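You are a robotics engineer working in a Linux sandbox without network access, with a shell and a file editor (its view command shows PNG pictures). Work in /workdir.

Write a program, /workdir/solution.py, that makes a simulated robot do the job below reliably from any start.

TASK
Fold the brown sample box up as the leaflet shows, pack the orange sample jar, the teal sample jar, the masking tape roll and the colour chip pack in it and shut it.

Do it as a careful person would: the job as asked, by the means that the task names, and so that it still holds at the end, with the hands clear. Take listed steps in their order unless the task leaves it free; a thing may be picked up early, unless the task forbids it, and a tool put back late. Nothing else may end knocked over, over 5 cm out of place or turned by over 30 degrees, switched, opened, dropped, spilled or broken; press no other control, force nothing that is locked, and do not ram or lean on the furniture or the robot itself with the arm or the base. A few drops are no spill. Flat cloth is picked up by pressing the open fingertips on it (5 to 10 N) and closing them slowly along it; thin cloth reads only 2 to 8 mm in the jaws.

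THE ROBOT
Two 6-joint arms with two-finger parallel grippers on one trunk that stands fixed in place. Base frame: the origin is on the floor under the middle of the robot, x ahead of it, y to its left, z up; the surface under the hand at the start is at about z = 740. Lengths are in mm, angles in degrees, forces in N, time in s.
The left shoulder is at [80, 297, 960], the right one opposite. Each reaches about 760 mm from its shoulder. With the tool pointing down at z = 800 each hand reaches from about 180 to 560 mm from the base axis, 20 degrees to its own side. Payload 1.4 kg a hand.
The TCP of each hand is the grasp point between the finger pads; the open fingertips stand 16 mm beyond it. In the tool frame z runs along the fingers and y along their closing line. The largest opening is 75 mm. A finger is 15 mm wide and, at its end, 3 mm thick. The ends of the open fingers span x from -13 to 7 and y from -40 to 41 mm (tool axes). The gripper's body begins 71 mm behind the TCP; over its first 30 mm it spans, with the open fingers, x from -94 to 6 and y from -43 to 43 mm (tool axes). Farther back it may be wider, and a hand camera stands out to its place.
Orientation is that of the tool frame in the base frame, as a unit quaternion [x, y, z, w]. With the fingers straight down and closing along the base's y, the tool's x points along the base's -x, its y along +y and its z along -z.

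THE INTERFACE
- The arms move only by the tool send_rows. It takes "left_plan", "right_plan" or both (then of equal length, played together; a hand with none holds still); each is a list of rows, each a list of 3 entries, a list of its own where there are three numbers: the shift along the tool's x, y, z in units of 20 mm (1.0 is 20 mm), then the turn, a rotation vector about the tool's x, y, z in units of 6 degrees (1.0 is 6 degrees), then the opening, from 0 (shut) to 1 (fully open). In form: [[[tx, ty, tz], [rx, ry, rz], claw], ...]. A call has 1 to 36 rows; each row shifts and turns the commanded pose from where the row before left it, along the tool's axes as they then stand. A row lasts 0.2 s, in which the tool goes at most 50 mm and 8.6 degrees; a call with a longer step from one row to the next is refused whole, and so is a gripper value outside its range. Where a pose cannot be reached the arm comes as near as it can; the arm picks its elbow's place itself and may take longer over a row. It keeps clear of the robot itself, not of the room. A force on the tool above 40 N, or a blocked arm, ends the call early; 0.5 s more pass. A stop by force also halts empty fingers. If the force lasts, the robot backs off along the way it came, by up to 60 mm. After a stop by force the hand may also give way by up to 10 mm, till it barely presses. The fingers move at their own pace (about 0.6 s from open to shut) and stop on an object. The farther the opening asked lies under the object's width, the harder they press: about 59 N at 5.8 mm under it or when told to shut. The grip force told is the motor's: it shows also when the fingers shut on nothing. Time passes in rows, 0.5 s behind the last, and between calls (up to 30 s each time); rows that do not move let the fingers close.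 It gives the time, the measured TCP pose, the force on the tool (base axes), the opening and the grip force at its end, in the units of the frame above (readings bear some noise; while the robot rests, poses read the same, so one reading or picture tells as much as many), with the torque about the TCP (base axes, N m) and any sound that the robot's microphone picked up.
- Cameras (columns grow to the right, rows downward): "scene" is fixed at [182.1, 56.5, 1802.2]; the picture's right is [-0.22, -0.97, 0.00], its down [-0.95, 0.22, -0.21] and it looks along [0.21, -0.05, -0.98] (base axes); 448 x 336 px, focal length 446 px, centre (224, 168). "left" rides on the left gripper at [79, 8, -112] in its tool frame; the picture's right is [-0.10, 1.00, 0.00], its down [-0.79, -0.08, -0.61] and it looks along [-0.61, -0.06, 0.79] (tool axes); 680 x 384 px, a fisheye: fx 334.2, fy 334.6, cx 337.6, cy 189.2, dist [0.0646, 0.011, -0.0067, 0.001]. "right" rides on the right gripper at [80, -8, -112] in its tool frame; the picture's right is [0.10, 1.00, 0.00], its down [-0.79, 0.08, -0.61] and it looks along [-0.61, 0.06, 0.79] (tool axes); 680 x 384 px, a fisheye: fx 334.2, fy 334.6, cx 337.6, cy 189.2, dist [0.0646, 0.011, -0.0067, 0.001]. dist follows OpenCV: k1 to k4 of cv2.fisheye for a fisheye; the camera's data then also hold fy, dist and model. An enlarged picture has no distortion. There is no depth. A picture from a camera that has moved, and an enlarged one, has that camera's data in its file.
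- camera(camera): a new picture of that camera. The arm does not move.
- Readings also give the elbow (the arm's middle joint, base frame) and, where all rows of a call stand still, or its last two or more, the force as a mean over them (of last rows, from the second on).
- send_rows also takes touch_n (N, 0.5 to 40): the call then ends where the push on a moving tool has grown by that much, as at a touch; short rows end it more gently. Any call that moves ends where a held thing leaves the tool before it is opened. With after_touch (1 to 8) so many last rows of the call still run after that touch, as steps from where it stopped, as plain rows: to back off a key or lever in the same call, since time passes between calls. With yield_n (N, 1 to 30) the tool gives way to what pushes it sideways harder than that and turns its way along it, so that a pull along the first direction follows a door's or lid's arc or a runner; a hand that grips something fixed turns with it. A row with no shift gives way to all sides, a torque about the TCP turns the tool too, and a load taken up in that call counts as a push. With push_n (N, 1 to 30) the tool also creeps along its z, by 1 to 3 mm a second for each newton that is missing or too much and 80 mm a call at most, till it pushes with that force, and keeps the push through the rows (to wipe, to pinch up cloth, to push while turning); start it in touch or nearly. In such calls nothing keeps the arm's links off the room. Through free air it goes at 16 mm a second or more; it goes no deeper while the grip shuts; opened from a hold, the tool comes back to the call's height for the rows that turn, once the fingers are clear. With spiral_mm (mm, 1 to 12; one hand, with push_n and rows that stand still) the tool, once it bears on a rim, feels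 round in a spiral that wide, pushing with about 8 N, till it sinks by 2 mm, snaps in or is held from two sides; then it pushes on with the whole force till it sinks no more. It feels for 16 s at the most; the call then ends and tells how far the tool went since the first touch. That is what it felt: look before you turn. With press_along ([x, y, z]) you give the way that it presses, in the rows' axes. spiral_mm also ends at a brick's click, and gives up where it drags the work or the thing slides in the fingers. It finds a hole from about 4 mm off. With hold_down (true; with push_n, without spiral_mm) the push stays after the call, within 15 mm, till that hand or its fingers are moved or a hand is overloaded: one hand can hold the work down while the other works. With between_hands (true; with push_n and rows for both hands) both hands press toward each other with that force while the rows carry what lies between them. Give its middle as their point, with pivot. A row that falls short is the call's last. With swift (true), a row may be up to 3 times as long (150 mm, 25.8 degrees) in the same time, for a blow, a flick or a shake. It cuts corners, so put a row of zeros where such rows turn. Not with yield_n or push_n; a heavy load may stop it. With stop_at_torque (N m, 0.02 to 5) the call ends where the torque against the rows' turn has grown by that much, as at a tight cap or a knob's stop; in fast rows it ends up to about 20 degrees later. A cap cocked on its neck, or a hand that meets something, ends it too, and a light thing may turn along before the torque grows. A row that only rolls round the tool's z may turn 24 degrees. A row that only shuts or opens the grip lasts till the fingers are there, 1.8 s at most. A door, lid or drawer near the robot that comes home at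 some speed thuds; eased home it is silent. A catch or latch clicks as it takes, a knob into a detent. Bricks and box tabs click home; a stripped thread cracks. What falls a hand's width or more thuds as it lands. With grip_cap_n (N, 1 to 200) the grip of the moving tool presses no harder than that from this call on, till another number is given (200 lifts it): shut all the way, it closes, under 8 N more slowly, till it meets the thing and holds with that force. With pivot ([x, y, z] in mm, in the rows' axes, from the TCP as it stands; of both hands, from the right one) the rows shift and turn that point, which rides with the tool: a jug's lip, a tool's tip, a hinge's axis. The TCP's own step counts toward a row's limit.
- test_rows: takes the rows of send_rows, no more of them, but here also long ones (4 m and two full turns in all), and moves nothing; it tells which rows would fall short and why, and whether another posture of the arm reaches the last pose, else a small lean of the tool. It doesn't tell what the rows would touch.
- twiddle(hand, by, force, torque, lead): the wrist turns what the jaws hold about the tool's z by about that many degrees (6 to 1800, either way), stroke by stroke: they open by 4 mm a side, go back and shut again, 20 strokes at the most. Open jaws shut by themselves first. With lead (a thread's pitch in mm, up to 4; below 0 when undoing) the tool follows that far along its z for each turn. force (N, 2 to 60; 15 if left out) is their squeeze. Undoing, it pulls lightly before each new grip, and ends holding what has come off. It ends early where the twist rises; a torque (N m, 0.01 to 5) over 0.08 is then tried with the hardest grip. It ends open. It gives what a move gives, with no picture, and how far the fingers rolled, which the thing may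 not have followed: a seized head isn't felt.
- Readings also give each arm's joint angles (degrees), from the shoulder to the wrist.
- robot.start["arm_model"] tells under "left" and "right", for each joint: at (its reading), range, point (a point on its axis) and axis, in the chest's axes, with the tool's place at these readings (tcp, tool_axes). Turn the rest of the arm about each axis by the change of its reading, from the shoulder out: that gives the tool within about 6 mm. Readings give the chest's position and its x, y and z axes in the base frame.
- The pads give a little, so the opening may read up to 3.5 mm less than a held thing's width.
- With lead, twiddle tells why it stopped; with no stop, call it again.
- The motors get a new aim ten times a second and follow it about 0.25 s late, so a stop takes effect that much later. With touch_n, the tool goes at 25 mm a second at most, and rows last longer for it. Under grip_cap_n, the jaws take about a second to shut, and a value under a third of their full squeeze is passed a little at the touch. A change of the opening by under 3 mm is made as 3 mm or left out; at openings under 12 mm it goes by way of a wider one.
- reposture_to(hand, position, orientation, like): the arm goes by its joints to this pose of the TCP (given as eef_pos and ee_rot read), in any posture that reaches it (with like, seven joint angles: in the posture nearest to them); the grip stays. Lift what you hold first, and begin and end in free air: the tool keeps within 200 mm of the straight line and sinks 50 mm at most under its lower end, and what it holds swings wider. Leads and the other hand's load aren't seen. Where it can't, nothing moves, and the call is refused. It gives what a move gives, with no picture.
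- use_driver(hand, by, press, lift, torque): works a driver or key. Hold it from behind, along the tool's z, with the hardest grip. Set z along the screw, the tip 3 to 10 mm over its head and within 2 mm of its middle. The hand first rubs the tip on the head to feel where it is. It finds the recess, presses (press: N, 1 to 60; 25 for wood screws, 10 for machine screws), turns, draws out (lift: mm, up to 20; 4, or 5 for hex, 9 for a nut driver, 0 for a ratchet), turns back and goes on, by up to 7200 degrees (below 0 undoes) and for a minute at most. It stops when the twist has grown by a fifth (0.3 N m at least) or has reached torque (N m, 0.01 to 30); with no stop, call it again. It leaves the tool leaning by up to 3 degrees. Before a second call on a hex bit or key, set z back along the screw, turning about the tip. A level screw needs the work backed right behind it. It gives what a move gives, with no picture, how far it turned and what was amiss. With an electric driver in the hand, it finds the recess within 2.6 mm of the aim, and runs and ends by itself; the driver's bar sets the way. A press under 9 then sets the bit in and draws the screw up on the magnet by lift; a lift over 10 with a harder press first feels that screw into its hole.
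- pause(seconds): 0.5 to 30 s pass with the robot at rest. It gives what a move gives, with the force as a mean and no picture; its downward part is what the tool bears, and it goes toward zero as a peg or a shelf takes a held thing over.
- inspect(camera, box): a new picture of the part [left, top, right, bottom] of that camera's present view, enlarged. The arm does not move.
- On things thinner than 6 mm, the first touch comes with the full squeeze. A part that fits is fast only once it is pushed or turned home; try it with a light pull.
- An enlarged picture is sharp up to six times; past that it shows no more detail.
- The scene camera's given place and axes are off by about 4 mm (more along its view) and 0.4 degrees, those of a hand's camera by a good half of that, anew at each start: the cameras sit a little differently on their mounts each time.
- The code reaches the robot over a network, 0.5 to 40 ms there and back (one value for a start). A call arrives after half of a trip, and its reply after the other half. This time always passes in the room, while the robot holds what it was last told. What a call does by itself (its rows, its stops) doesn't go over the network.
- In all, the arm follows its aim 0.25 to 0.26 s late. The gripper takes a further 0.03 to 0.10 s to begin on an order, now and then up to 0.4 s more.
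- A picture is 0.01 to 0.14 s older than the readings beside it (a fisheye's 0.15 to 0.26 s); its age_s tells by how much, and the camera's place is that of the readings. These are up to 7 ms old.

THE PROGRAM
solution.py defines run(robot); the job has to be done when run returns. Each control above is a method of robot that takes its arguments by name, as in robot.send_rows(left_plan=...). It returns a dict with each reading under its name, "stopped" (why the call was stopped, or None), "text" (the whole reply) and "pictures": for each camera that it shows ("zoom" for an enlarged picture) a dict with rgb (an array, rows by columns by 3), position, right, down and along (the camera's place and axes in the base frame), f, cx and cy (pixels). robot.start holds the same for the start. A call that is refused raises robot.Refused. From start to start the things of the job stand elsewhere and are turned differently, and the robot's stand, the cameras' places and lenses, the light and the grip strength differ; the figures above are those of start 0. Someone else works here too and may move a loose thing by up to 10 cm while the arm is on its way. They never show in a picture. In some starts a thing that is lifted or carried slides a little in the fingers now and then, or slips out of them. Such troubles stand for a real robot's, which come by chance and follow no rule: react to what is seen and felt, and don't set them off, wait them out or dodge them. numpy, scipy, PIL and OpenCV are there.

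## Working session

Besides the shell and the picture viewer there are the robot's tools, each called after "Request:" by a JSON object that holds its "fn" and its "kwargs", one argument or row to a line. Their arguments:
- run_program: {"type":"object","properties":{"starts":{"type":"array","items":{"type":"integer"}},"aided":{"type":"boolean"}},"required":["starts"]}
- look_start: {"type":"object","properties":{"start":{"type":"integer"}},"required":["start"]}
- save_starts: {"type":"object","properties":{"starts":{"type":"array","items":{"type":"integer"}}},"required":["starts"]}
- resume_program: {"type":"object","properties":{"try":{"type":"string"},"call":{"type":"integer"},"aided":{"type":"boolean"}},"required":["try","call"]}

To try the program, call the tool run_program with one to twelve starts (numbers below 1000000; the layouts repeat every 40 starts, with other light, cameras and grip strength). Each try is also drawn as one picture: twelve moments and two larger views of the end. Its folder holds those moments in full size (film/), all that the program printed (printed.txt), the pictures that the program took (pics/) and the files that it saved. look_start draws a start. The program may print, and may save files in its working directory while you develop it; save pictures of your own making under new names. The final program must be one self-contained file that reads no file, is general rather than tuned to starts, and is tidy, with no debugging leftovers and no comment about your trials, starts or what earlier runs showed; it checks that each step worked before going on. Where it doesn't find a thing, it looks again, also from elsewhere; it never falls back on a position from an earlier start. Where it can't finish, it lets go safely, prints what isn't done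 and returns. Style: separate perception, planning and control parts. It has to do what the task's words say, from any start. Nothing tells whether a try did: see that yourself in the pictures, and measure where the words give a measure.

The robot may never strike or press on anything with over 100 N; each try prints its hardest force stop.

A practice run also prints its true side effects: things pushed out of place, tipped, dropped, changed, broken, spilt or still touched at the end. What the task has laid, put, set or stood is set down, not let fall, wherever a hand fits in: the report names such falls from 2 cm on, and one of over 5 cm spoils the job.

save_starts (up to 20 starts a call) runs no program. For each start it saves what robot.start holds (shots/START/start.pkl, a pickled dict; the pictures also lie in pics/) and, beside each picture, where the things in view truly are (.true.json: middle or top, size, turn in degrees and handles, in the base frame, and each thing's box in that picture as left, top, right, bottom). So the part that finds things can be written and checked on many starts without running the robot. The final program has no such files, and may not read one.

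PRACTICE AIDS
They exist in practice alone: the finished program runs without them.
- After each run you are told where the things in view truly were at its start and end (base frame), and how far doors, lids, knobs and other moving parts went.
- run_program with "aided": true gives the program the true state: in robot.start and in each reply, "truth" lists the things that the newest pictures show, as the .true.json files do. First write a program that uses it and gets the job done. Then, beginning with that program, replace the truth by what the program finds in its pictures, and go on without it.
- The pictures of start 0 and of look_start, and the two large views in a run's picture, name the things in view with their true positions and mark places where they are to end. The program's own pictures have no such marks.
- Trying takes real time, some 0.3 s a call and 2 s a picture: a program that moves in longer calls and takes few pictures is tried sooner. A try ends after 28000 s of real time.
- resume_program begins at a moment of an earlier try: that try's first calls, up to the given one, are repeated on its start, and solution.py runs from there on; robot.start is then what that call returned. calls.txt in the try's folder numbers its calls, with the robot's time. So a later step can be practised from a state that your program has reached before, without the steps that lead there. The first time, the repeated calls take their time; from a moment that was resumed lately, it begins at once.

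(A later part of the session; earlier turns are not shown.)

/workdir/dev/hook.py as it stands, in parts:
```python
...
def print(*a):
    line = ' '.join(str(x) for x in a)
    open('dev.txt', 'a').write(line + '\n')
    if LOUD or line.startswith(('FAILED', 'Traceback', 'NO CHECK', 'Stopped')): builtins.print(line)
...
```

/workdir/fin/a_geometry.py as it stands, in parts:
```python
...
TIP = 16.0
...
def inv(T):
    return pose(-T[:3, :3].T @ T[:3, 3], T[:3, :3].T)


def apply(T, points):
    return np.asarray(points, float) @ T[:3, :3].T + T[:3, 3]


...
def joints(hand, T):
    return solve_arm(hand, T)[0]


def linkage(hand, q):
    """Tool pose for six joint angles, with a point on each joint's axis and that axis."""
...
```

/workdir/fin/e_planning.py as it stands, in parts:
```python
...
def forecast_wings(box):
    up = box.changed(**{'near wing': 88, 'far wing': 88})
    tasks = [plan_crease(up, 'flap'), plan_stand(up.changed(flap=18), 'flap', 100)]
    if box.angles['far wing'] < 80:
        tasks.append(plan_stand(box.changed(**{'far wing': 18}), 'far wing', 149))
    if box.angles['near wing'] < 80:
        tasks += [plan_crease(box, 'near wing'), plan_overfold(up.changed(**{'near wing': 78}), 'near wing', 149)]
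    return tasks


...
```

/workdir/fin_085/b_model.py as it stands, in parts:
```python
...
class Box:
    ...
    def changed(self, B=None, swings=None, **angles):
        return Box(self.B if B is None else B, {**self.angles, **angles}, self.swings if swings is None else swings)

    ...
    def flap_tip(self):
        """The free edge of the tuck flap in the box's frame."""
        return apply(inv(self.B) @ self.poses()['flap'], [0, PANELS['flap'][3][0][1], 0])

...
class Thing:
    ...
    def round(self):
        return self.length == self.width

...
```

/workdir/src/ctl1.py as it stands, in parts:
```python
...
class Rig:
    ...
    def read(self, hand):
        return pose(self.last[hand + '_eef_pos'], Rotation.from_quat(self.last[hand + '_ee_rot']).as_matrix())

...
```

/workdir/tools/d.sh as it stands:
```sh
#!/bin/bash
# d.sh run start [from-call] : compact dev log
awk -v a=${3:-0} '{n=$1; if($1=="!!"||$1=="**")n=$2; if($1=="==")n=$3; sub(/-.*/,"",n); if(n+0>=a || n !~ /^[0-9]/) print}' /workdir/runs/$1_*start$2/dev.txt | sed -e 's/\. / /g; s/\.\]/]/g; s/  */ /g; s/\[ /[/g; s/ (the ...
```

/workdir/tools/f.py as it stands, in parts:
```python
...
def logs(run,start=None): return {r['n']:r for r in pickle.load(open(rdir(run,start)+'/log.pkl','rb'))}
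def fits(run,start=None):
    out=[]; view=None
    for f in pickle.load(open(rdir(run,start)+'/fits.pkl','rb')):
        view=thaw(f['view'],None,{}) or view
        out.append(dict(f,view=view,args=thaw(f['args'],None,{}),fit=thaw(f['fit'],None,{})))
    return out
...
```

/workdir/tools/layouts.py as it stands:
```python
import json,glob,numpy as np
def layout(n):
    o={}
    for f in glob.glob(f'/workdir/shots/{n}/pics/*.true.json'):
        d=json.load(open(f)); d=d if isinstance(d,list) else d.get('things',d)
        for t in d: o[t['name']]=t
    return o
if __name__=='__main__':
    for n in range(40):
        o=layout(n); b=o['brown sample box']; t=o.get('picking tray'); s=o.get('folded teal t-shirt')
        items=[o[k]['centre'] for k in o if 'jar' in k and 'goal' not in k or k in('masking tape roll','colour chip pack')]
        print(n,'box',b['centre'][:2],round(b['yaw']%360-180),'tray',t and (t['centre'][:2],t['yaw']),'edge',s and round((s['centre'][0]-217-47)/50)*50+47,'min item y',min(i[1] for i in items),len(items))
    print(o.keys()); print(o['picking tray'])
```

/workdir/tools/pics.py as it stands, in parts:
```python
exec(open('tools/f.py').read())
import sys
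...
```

```bash
cd /workdir && cat > tmp/a.py <<'EOF'
exec(open('tools/f.py').read())
for run,s,a,b in (('085',33,864,1060),('085',26,900,1000)):
    last=None
    for f in fits(run,s):
        t=tuple(round(f['truth'][1].get(k,0)) for k in('back','lid','flap','near wing','far wing'))
        if a<=f['n']<=b and t!=last: print(f['n'],t,end='; '); last=t
    print()
L=logs('085',33); box=[f for f in fits('085',33) if f['n']<=912][-1]['fit'].box
for n in (917,918,920):
    x=L[n]['arms']['left']; P=linkage('left',joints('left',x['at']))[1]; print(n,[apply(inv(box.B),p).round() for p in (x['at'][:3,3],P[4],P[3],P[2])], apply(inv(box.B)@L[n]['arms']['right']['at'],TIP*Z).round())
print(box.changed(back=90,lid=32,flap=58).flap_tip())
EOF
python3 tmp/a.py; grep -n -B1 -A1 "leant" runs/085_start33/dev.txt | cut -c1-150 | head -5;  W=125 tools/d.sh 085 33 866 | head -14
```

```text
867 (0, 0, 58, 94, 88); 927 (42, 12, 11, 94, 88); 959 (41, 12, 11, 94, 88); 
906 (0, 0, 60, 92, 89); 955 (0, 8, 57, 92, 89); 972 (0, 8, 59, 92, 89); 987 (41, 8, 56, 92, 89); 
917 [array([-60.,  88.,  42.]), array([-114.,   90.,  205.]), array([-129.,  111.,  274.]), array([-245.,  285.,  415.])] [  -5. -241.   97.]
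918 [array([-60.,  89.,  41.]), array([-114.,   90.,  204.]), array([-129.,  111.,  274.]), array([-244.,  285.,  415.])] [  3. -19. 177.]
920 [array([-60.,  89.,  42.]), array([-114.,   90.,  205.]), array([-129.,  111.,  274.]), array([-245.,  286.,  415.])] [  -1. -273.  188.]
[ -0.   45.6 191.1]
141-912  see 0.94  [ 435. -133.    3.] err [-1.  1.  1.] back 34/-0 lid -1/-0 flap 58/58
142:   !! 918 the left forearm leant on something, up to 6 N
143-912-920 push_lid room 11 cost 2 al 0.96/76 [-2.1  5.6 -1.  -0.2] 
table edge 195.0 right -525.0 tray [443.2 232.7] [183.4 216.6] [448.0, 223.0, 747.0]
867 see 0.94 [432 -166 -22] err [-2 3 1] flap 58/58
== CK 868 t 1681 next fold_flap real 1791
== CK 869 t 1682 next raise_lid real 1792
869-878 carry [430 -120 5] room 41 cost 0 al 0.90/132 [2 4 -0.1 -0.3] 
881 see 0.95 [436 -124 3] err [0 6 0] near 89/90 far 91/90
886 see 0.92 [439 -124 4] err [3 6 1] 
886-894 hold room 14 cost 0 al 0.94/316 [-2.4 -1.9 -0.6 -0.1] 
897 see 0.97 [434 -130 4] err [-2 4 1] lid -1/0 flap 59/58 back 1/-0
897-909 lift_lid room 12 cost 2 al 0.92/208 [-2.6 1.3 -5.9 -0 ] 
912 see 0.94 [435 -133 3] err [-1 1 1] back 34/-0 lid -1/-0 flap 58/58
 !! 918 the left forearm leant on something, up to 6 N
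912-920 push_lid room 11 cost 2 al 0.96/76 [-2.1 5.6 -1 -0.2] 
927 see 0.89 [438 -127 5] err [-1 5 1] back 42/42 lid 12/12 flap 55/11?
```

```bash
cd /workdir && cat > tmp/a.py <<'EOF'
exec(open('tools/f.py').read())
ims=[]
for run,s,n in (('085',26,1008),('085',26,992),('085',33,932),('085',33,963)):
    f=[f for f in fits(run,s) if f['n']==n][0]; v=f['view']; ims.append(np.ascontiguousarray(v.rgb[...,::-1]))
cv2.imwrite('tmp/s.png',np.vstack([np.hstack(ims[:2]),np.hstack(ims[2:])]))
EOF
python3 tmp/a.py
```

```text
(no output)
```

View /workdir/tmp/s.png

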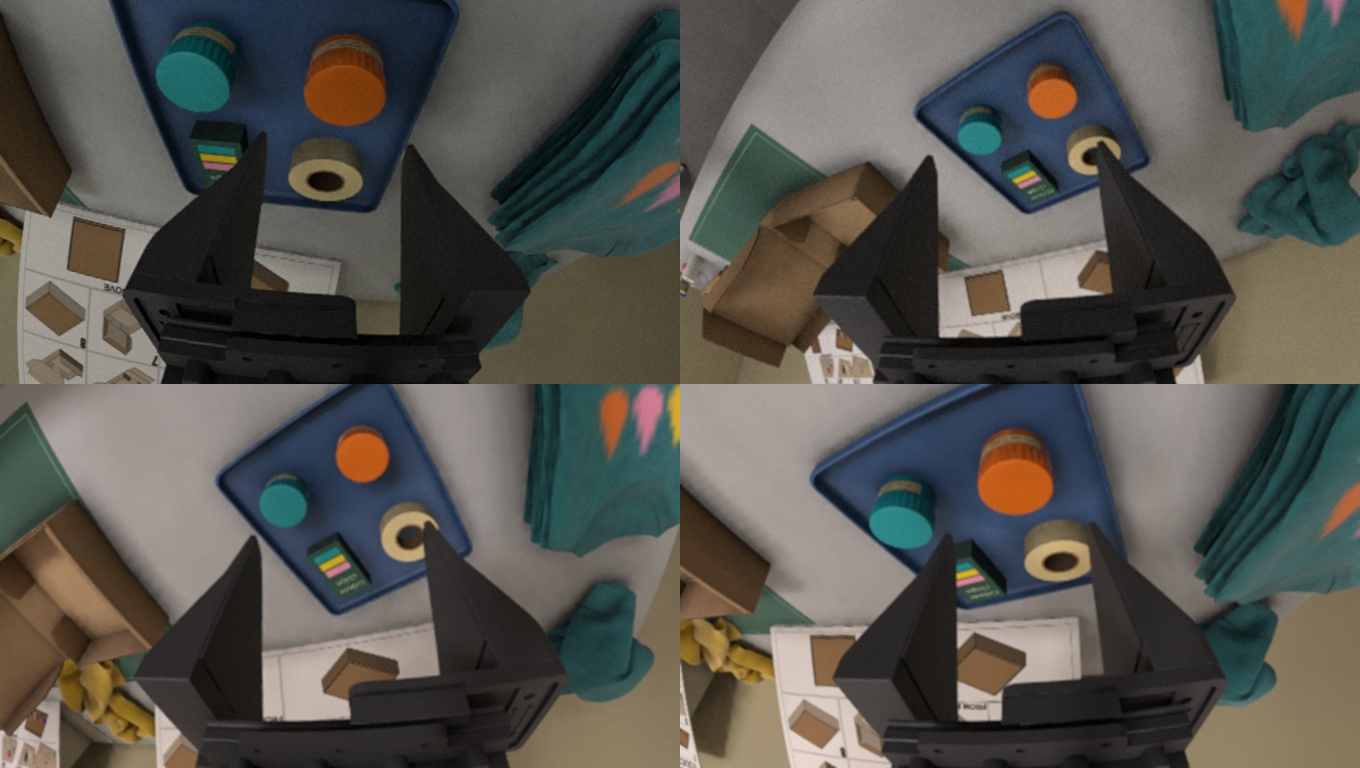

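```bash
cd /workdir; wc -l fin/*.py
```

```text
   195 fin/a_geometry.py
   165 fin/b_model.py
   477 fin/c_vision.py
   214 fin/d_control.py
   568 fin/e_planning.py
   457 fin/f_job.py
  2076 total
```

```bash
cd /workdir; cat fin/f_job.py
```

```text
# ---------------------------------------------------------------- the job

ROUGH_TURNS = ((0, 0, 0), (55, 0, 20), (-55, 0, -20), (0, -25, 0), (0, 20, 0))
FINE_TURNS = ((0, 0, 35), (0, 0, -35), (90, 0, -30), (-90, 0, 30), (90, 15, 20), (-90, 15, -20), (20, -20, 0))


class Job:
    def __init__(self, robot):
        self.rig = Rig(robot)
        self.arms = self.rig.arms
        self.scene = View(robot.start['pictures']['scene'])
        self.box = self.table = None
        self.things = things_to_pack()

    # ------------------------------------------------------------ moving and looking

    def other(self, hand):
        return self.arms['left' if hand == 'right' else 'right']

    def go(self, hand, T, jaws=OPEN):
        """Takes a hand through free air to a pose; false if it was stopped on the way."""
        arm = self.arms[hand]
        self.rig.anchor(hand)
        try:
            self.rig.perform(hand, route(arm, self.box, T, None if arm.load else jaws))
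        except Stopped:
            self.withdraw(hand)
            return False
        self.rig.anchor(hand)
        return True

    def park(self, hand):
        if gap(self.arms[hand].goal.T, PARK[hand])[0] > 30:
            self.go(hand, PARK[hand])

    def withdraw(self, hand):
        """Stops pressing, lets go of the box and backs away."""
        arm = self.arms[hand]
        for aside in (0, 30, 30):
            T = arm.at
            with contextlib.suppress(Stopped):
                return self.rig.perform(hand, Move(T, lead=0, jaws=None if arm.load else min(arm.width + 20, OPEN)),
                                        Move(eased(hand, pose(30 * Z + aside * SIDE[hand] * Y) @ T @ pose(-40 * Z)), stride=15))
        raise Failure(f'the {hand} hand is caught')

    def rating(self, plan):
        return plan.rating(self.arms[plan.hand].calibration.offset)

    def best(self, plans):
        return max(plans, key=self.rating)

    def act(self, planner, *arguments):
        """Carries out the best of a planner's plans, after a last look from where it begins, and gives it if that worked."""
        for _ in range(3):
            plan = self.best(planner(self.box, *arguments))
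            hand, arm = plan.hand, self.arms[plan.hand]
            if plan.room(arm.calibration.offset) < -2:
                raise Failure(f'the {hand} arm cannot reach the box where it lies')
            if self.go(hand, plan.steps[0].T, plan.steps[0].jaws):
                fit = Sight(self.rig.look(hand)).refine(self.box, spread=MEASURED, radii=(12, 8, 5, 3, 2))
                if len(fit.found) < 20:
                    return self.carry_out(plan)
                if fit.share() > 0.55:
                    plan.shift(fit.box.B @ inv(self.box.B))
                    return self.carry_out(plan)
            if self.other(hand).goal.wrench.any():
                break
            self.observe(hand)
        return None

    def carry_out(self, plan):
        try:
            self.rig.perform(plan.hand, *plan.moves)
        except Stopped:
            self.withdraw(plan.hand)
            return None
        self.box = self.box.changed(**plan.outcome)
        return plan

    def work(self, forecast, planner, *arguments):
        """Acts, after moving the box if it lies badly for that."""
        self.make_room(lambda box: [planner(box, *arguments)], forecast)
        return self.act(planner, *arguments)

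    def observe(self, hand, *loose, **ranges):
        """Measures the box's place and its loose creases; after a picture that is unclear or surprises, also from elsewhere."""
        arm, used, earlier, angles = self.arms[hand], [], [], {}
        loose = list(dict.fromkeys([*ranges, *loose]))
        way = lambda T: unit(apply(T, arm.calibration.mount[:3, 3]) - self.box.at(0, 0))
        for attempt in range(5):
            if attempt == 2 and not earlier and not self.other(hand).goal.wrench.any():
                self.overlook()
            looks = plan_looks(arm, self.box, self.other(hand), loose)
            looks = [T for T in looks if all(way(T) @ way(U) < cos(25) for U in used)] or looks[attempt:]
            if not looks:
                break
            used.append(looks[0])
            self.go(hand, looks[0])
            sight = Sight(self.rig.look(hand))
            fit = sight.locate(self.box, loose, ranges, earlier)
            if fit.firm:
                self.box = self.box.changed(box_pose(*fit.box.place))
                earlier.append((sight, fit.box.B))
                clear = {name: fit.box.angles[name] for name in loose if fit.spread(name) < 3 and fit.share(name) > 0.5}
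                expected = (all(abs(fit.box.angles[name] - self.box.angles[name]) < 10 for name in ranges)
                            and all(name in clear for name in list(ranges)[:1]))
                angles = clear if expected or len(earlier) > 1 else angles
                if expected or len(earlier) == 3 or all(name in angles for name in ranges):
                    break
        if not earlier:
            raise Failure('the box could not be made out')
        self.box = self.box.changed(swings=(), **angles)

    def overlook(self):
        """Finds the box anew with the scene camera."""
        for hand in SIDE:
            self.park(hand)
        brown, self.scene = self.scene.brown, self.rig.look('scene')
        self.scene.brown = brown
        sight = Sight(self.scene)
        self.box = sight.seek_place(sight.seek_place(self.box, 200, 50, 4), 15, 5, 1.5)

    def calibrate(self, hand, turns, doubt):
        """Looks at the flat blank with the wrist turned in several ways."""
        arm, views = self.arms[hand], []
        calibration = arm.calibration
        calibration.begin(self.box, doubt)
        for turn in turns:
            known = len(calibration.samples)
            for T in plan_looks(arm, self.box, self.other(hand), turns=[turn], heights=(100, 130) if known > 1 else (160,))[:1]:
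                self.go(hand, T)
                views.append(self.rig.look(hand))
                sight = Sight(views[-1])
                fit = sight.locate_flat(self.box, known < 2)
                if fit.share() < 0.6:
                    fit = sight.locate_flat(self.box, known >= 2)
                if fit.share() > 0.6:
                    if known > 2 and gap(fit.box.B, self.box.B)[0] > 20:
                        calibration.begin(fit.box, 20)
                    self.box = calibration.add(views[-1], fit)
                    arm.goal = Step(arm.at)
        for view in views:
            view.T = chain(hand, view.q + calibration.offset) @ calibration.mount
        return views

    def make_room(self, now, soon=lambda box: []):
        """Moves the box, if need be, to where the arms can do all that one forecast lists, and much of another."""
        turnable = max(self.box.angles['near'], self.box.angles['far']) > 60
        for _ in range(3):
            B = choose_place(self.box, self.table, now(self.box), soon(self.box), self.arms, turnable)
            if B is None:
                return
            self.release('left')
            self.release('right', park=False)
            if self.act(plan_carry if turnable else plan_drag, B):
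                self.box = self.box.changed(B)
            self.observe('right', 'near', 'far')

    def release(self, hand, park=True):
        arm = self.arms[hand]
        if arm.at[2, 3] < TABLE + 75 or arm.goal.wrench.any():
            self.withdraw(hand)
        if park:
            self.park(hand)

    def let_go(self):
        for hand in (*SIDE, *SIDE):
            with contextlib.suppress(Failure):
                self.release(hand)

    # ------------------------------------------------------------ the steps

    def survey(self):
        self.box = find_blank(self.scene)[0]
        self.park('left')
        views = self.calibrate('right', ROUGH_TURNS, 12)
        if len(self.arms['right'].calibration.samples) < 3:
            for hand in SIDE:
                self.park(hand)
            self.box = find_blank(self.rig.look('scene'))[0]
            views += self.calibrate('right', ROUGH_TURNS, 12)
        self.park('right')
        self.table = Table(views + [self.scene, self.rig.look('scene')])
        self.scene.brown = self.scene.card_colour(find_blank(self.scene)[0])
        self.make_room(forecast_walls, lambda box: [plan_crease(box, 'near')])
        self.calibrate('right', FINE_TURNS, 5)
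        self.park('right')
        self.calibrate('left', ROUGH_TURNS + FINE_TURNS[:4], 2)
        self.park('left')
        if min(len(arm.calibration.samples) for arm in self.arms.values()) < 4:
            raise Failure('the blank could not be made out')
        self.observe('right')

    def stand(self, forecast, name, least, held):
        """Folds a panel that lies on the table until it rests at an angle."""
        for _ in range(9):
            angle = self.box.angles[name]
            if angle >= least:
                return
            if angle < 12:
                self.work(forecast, plan_crease, name)
            elif angle < 45 or held < 135:
                self.work(forecast, plan_stand, name, held)
            elif self.work(forecast, plan_overfold, name, held):
                held, least = held + 6, least - 1.5
            self.observe('right', *branch(name), **{name: (-4, 112)})
        if self.box.angles[name] < least - 4:
            raise Failure(f'the {name} panel would not stay up')

    def fold_sides(self):
        for side in ('far', 'near'):
            self.stand(forecast_walls, side, 86, 148)

    def fold_ears(self):
        self.stand(forecast_ears, 'inner', 12, 43)
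        for ear in EARS:
            for held in (146, 146, 149, 152, None):
                self.observe('right', *branch(PANELS[ear][0]), **{ear: (-44, 120)})
                if self.box.angles[ear] >= (80 if held else 75):
                    break
                if not held:
                    raise Failure(f'the {ear} would not stay in')
                self.work(forecast_ears, plan_ear, ear, held)

    def pinned(self, planner):
        """The left hand acts while the right one holds the box down."""
        self.park('right')
        self.observe('left')
        self.park('left')
        return self.act(plan_pin) and self.act(planner)

    def press_home(self, held):
        """The right hand presses the doubled wall down. If the left one holds it, that lets it slide into the slots."""
        self.release('right', park=False)
        lock = self.act(plan_lock)
        with contextlib.suppress(Stopped):
            for index in range(1, 4) if lock else ():
                if held:
                    self.rig.perform('left', held.later[index])
                self.rig.perform('right', lock.later[index])
                if held:
                    self.rig.perform('left', held.later[0])
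                if self.rig.clicks >= 2:
                    break
                self.rig.perform('right', lock.later[0])

    def fold_front(self):
        """Raises the front wall, rolls it over the ears and presses it till both of its tabs have clicked."""
        for _ in range(7):
            if self.box.angles['front'] < 38:
                self.make_room(lambda box: [plan_pin(box), plan_raise_front(box)], forecast_front)
                self.pinned(plan_raise_front)
            elif self.box.angles['front'] < 80 or self.box.angles['inner'] < 150:
                self.make_room(forecast_front)
                held = self.pinned(plan_roll_over)
                if held:
                    self.press_home(held)
            else:
                self.make_room(lambda box: [plan_lock(box)])
                self.press_home(None)
            self.release('left')
            self.release('right', park=False)
            self.observe('right', *EARS[:2], front=(0, 68), inner=(0, 136))
            if self.rig.clicks >= 2 and self.box.angles['front'] > 84:
                self.box = self.box.changed(**DOUBLED)
                return
        raise Failure('the front wall did not lock')

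    def fold_wings(self):
        for wing in ('far wing', 'near wing'):
            self.stand(forecast_wings, wing, 85, 149)

    def fold_flap(self):
        self.stand(forecast_wings, 'flap', 48, 100)

    def raise_lid(self):
        for _ in range(3):
            self.make_room(forecast_lid)
            self.park('right')
            self.observe('left')
            if self.act(plan_hold) and self.arms['left'].width > 4:
                self.observe('right', 'lid', 'flap', 'back')
                for _ in range(2):
                    if self.box.angles['back'] < 28:
                        self.act(plan_lift_lid)
                        self.observe('right', 'lid', 'flap', back=(0, 70))
                if self.box.angles['back'] > 20:
                    self.act(plan_push_lid)
            self.release('left')
            self.observe('right', 'flap', back=(0, 80), lid=(-5, 30))
            if self.box.angles['back'] + self.box.angles['lid'] > 45:
                return
        raise Failure('the back wall would not stay up')

    def notice(self, hand, things, middle, reach):
        """Takes a picture from where a hand is, notes where it shows things, and gives those."""
        view, seen = self.rig.look(hand), []
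        for thing in things:
            merit, T = seek_thing(view, thing, self.box, middle, reach)
            if merit > 0.66:
                thing.T = T
                seen.append(thing)
        return seen

    def find(self, thing):
        """Looks for a thing where it was last, on the tray, in the box, and where the scene camera suggests."""
        tray = np.r_[self.table.tray.mean(0), TABLE]
        places = [tray, self.box.at(0, 0)] if thing.T is None else [thing.T[:3, 3], tray, self.box.at(0, 0)]
        for yaw in (0, 70, -70):
            for place in places:
                poses = ((hand, look_pose(arm, self.box, place, (yaw, 0, 0), (150, 100, 200))) for hand, arm in self.arms.items())
                for hand, T in itertools.islice(((hand, T) for hand, T in poses if T is not None), 1):
                    self.park(self.other(hand).hand)
                    self.go(hand, T)
                    if thing in self.notice(hand, [each for each in self.things if each is thing or each.T is None], place, 160):
                        return
            self.overlook()
            places = [seek_thing(self.scene, thing, self.box, (tray + self.box.at(0, 0)) / 2, 330)[1][:3, 3], *places[:3]]
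        raise Failure(f'the {thing.name} was not found')

    def grips(self, thing):
        """The best plan to pick a thing up for each hand and pitch."""
        others = [other for other in self.things if other is not thing]
        return {(hand, pitch): self.best(plan_pick(self.box, hand, thing, pitch, others)) for hand in SIDE for pitch in PITCHES}

    def forecast_packing(self, box, things):
        for thing in things:
            ratings = {grip: self.rating(plan) for grip, plan in self.grips(thing).items()}
            yield [plan for (hand, pitch), rating in ratings.items() if rating >= min(3, max(ratings.values()))
                   for plan in plan_place(box, hand, thing, pitch, ())]

    def transfer(self, thing):
        """Picks a thing up, unless it is no longer where it was seen, and sets it down in the box."""
        others, grips, seen = [other for other in self.things if other is not thing], self.grips(thing), thing.T
        placing = lambda hand, pitch: self.best(plan_place(self.box, hand, thing, pitch, others))
        hand, pitch = max(grips, key=lambda grip: min(self.rating(grips[grip]), self.rating(placing(*grip))))
        arm, plan = self.arms[hand], grips[hand, pitch]
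        self.park(self.other(hand).hand)
        if not (self.go(hand, plan.steps[0].T, plan.steps[0].jaws) and self.notice(hand, [thing], seen[:3, 3], 50)):
            return
        if max(gap(seen, thing.T)) > 20:
            return
        plan.shift(thing.T @ inv(seen))
        if not self.carry_out(plan) or arm.width < EMPTY:
            return
        arm.load = thing
        try:
            for _ in range(3):
                if arm.load:
                    self.act(plan_place, hand, thing, pitch, others)
        except Dropped:
            pass
        finally:
            if arm.load:
                self.go(hand, plan.steps[0].T)
                self.rig.perform(hand, *set_down(thing, plan.steps[1].T)[1:])
        thing.T = pose([*apply(arm.at, TIP * Z)[:2], TABLE + CARD])
        return self.notice(hand, [thing], thing.T[:3, 3], 60)

    def pack(self):
        for thing in self.things:
            if thing.T is None:
                self.find(thing)
        for index, thing in enumerate(self.things):
            for _ in range(6):
                if thing.lies_in(self.box):
                    break
                self.make_room(lambda box: self.forecast_packing(box, self.things[index:]))
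                if not self.transfer(thing):
                    self.find(thing)
            if not thing.lies_in(self.box):
                raise Failure(f'the {thing.name} could not be put in the box')
        self.park('left')

    def watch_wedge(self):
        """Gives the left fingertips' place in the box's frame, as that hand's camera shows it."""
        fit = Sight(self.rig.look('left')).locate(self.box, ['lid', 'flap'], {'lid': (50, 86), 'flap': (40, 115)})
        if fit.share() < 0.4:
            raise Stopped('the tuck flap could not be made out')
        self.box = fit.box
        return apply(inv(fit.box.B) @ self.arms['left'].at, TIP * Z)

    def tuck_flap(self):
        """With the lid held ajar, the left hand bends the tuck flap in and comes down on top of the front wall."""
        frame, aim, force = self.box, np.array([125, 66.0]), 0
        self.rig.perform('left', Move(wedge(frame, 143, 70)))
        for _ in range(10):
            self.rig.perform('left', Move(wedge(frame, *aim, force), stride=6))
            _, v, z = self.watch_wedge()
            if v < 78.5:
                return self.rig.perform('left', Move(wedge(frame, aim[0], aim[1] + 55 - z, force + 1, 4), lead=0))
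            ahead = np.clip(v - 88, min(v - 76, 12), 22) * (z > 60 or v > 112)
            aim += [-ahead, 64 - z]
            force = np.interp(v - ahead, (76, 105), (4, 0))
        raise Stopped('the tuck flap would not go in')

    def close_lid(self, left, right):
        """The left hand is the box's backstop and the flap's guide while the right one folds the lid down."""
        arm, (dip, press, leave, reopen) = self.arms['left'], right.later
        self.box, v = left.box.changed(back=90, lid=90 - AJAR), left.box.B[:3, 1]
        stop = arm.goal
        self.rig.perform('left', Move(stop.T, lead=0), Move(pose(35 * v + 10 * Z) @ stop.T))
        try:
            self.tuck_flap()
        except Stopped:
            self.rig.perform('left', Move(wedge(left.box, 143, 70), Step(pose(35 * v + 10 * Z) @ stop.T, stop.jaws), stop, stride=12))
            return self.rig.perform('right', reopen)
        self.rig.perform('right', dip)
        T = arm.at
        self.rig.perform('left', Move(pose(8 * v + 8 * Z) @ T, pose(25 * v + 50 * Z) @ T, stride=6))
        self.rig.perform('right', press, leave)

    def shut(self):
        for _ in range(4):
            self.make_room(forecast_closing)
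            self.park('right')
            left = self.act(plan_backstop)
            right = left and self.act(plan_lower_lid)
            if right:
                with contextlib.suppress(Stopped):
                    self.close_lid(left, right)
            self.box = self.box.changed(swings=LID_SWINGS, **SHUT)
            self.let_go()
            self.observe('right', 'flap', back=(30, 94), lid=(0, 100))
            if self.box.is_shut():
                return
        raise Failure('the lid would not stay shut')

    def steps(self):
        return [(self.survey, 'finding the blank'), (self.fold_sides, 'folding the sides up'),
                (self.fold_ears, 'folding the ears in'), (self.fold_front, 'locking the front wall'),
                (self.fold_wings, 'folding the wings'), (self.fold_flap, 'folding the tuck flap'),
                (self.raise_lid, 'raising the back wall'), (self.pack, 'packing the things'), (self.shut, 'shutting the lid')]

    def attempt(self, step):
        """Does a step; if it fails, lets go and takes it up once more from what the pictures then show."""
        try:
            step()
        except Failure:
            self.let_go()
            if self.table:
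                self.observe('right', *(name for name in HINGES if name != 'top'))
            step()


def run(robot):
    job = Job(robot)
    steps = job.steps()
    for index, (step, _) in enumerate(steps):
        try:
            job.attempt(step)
        except Failure as failure:
            print(f'Stopped because {failure}. Not done: ' + ', '.join(name for _, name in steps[index:]) + '.')
            break
    job.let_go()
```

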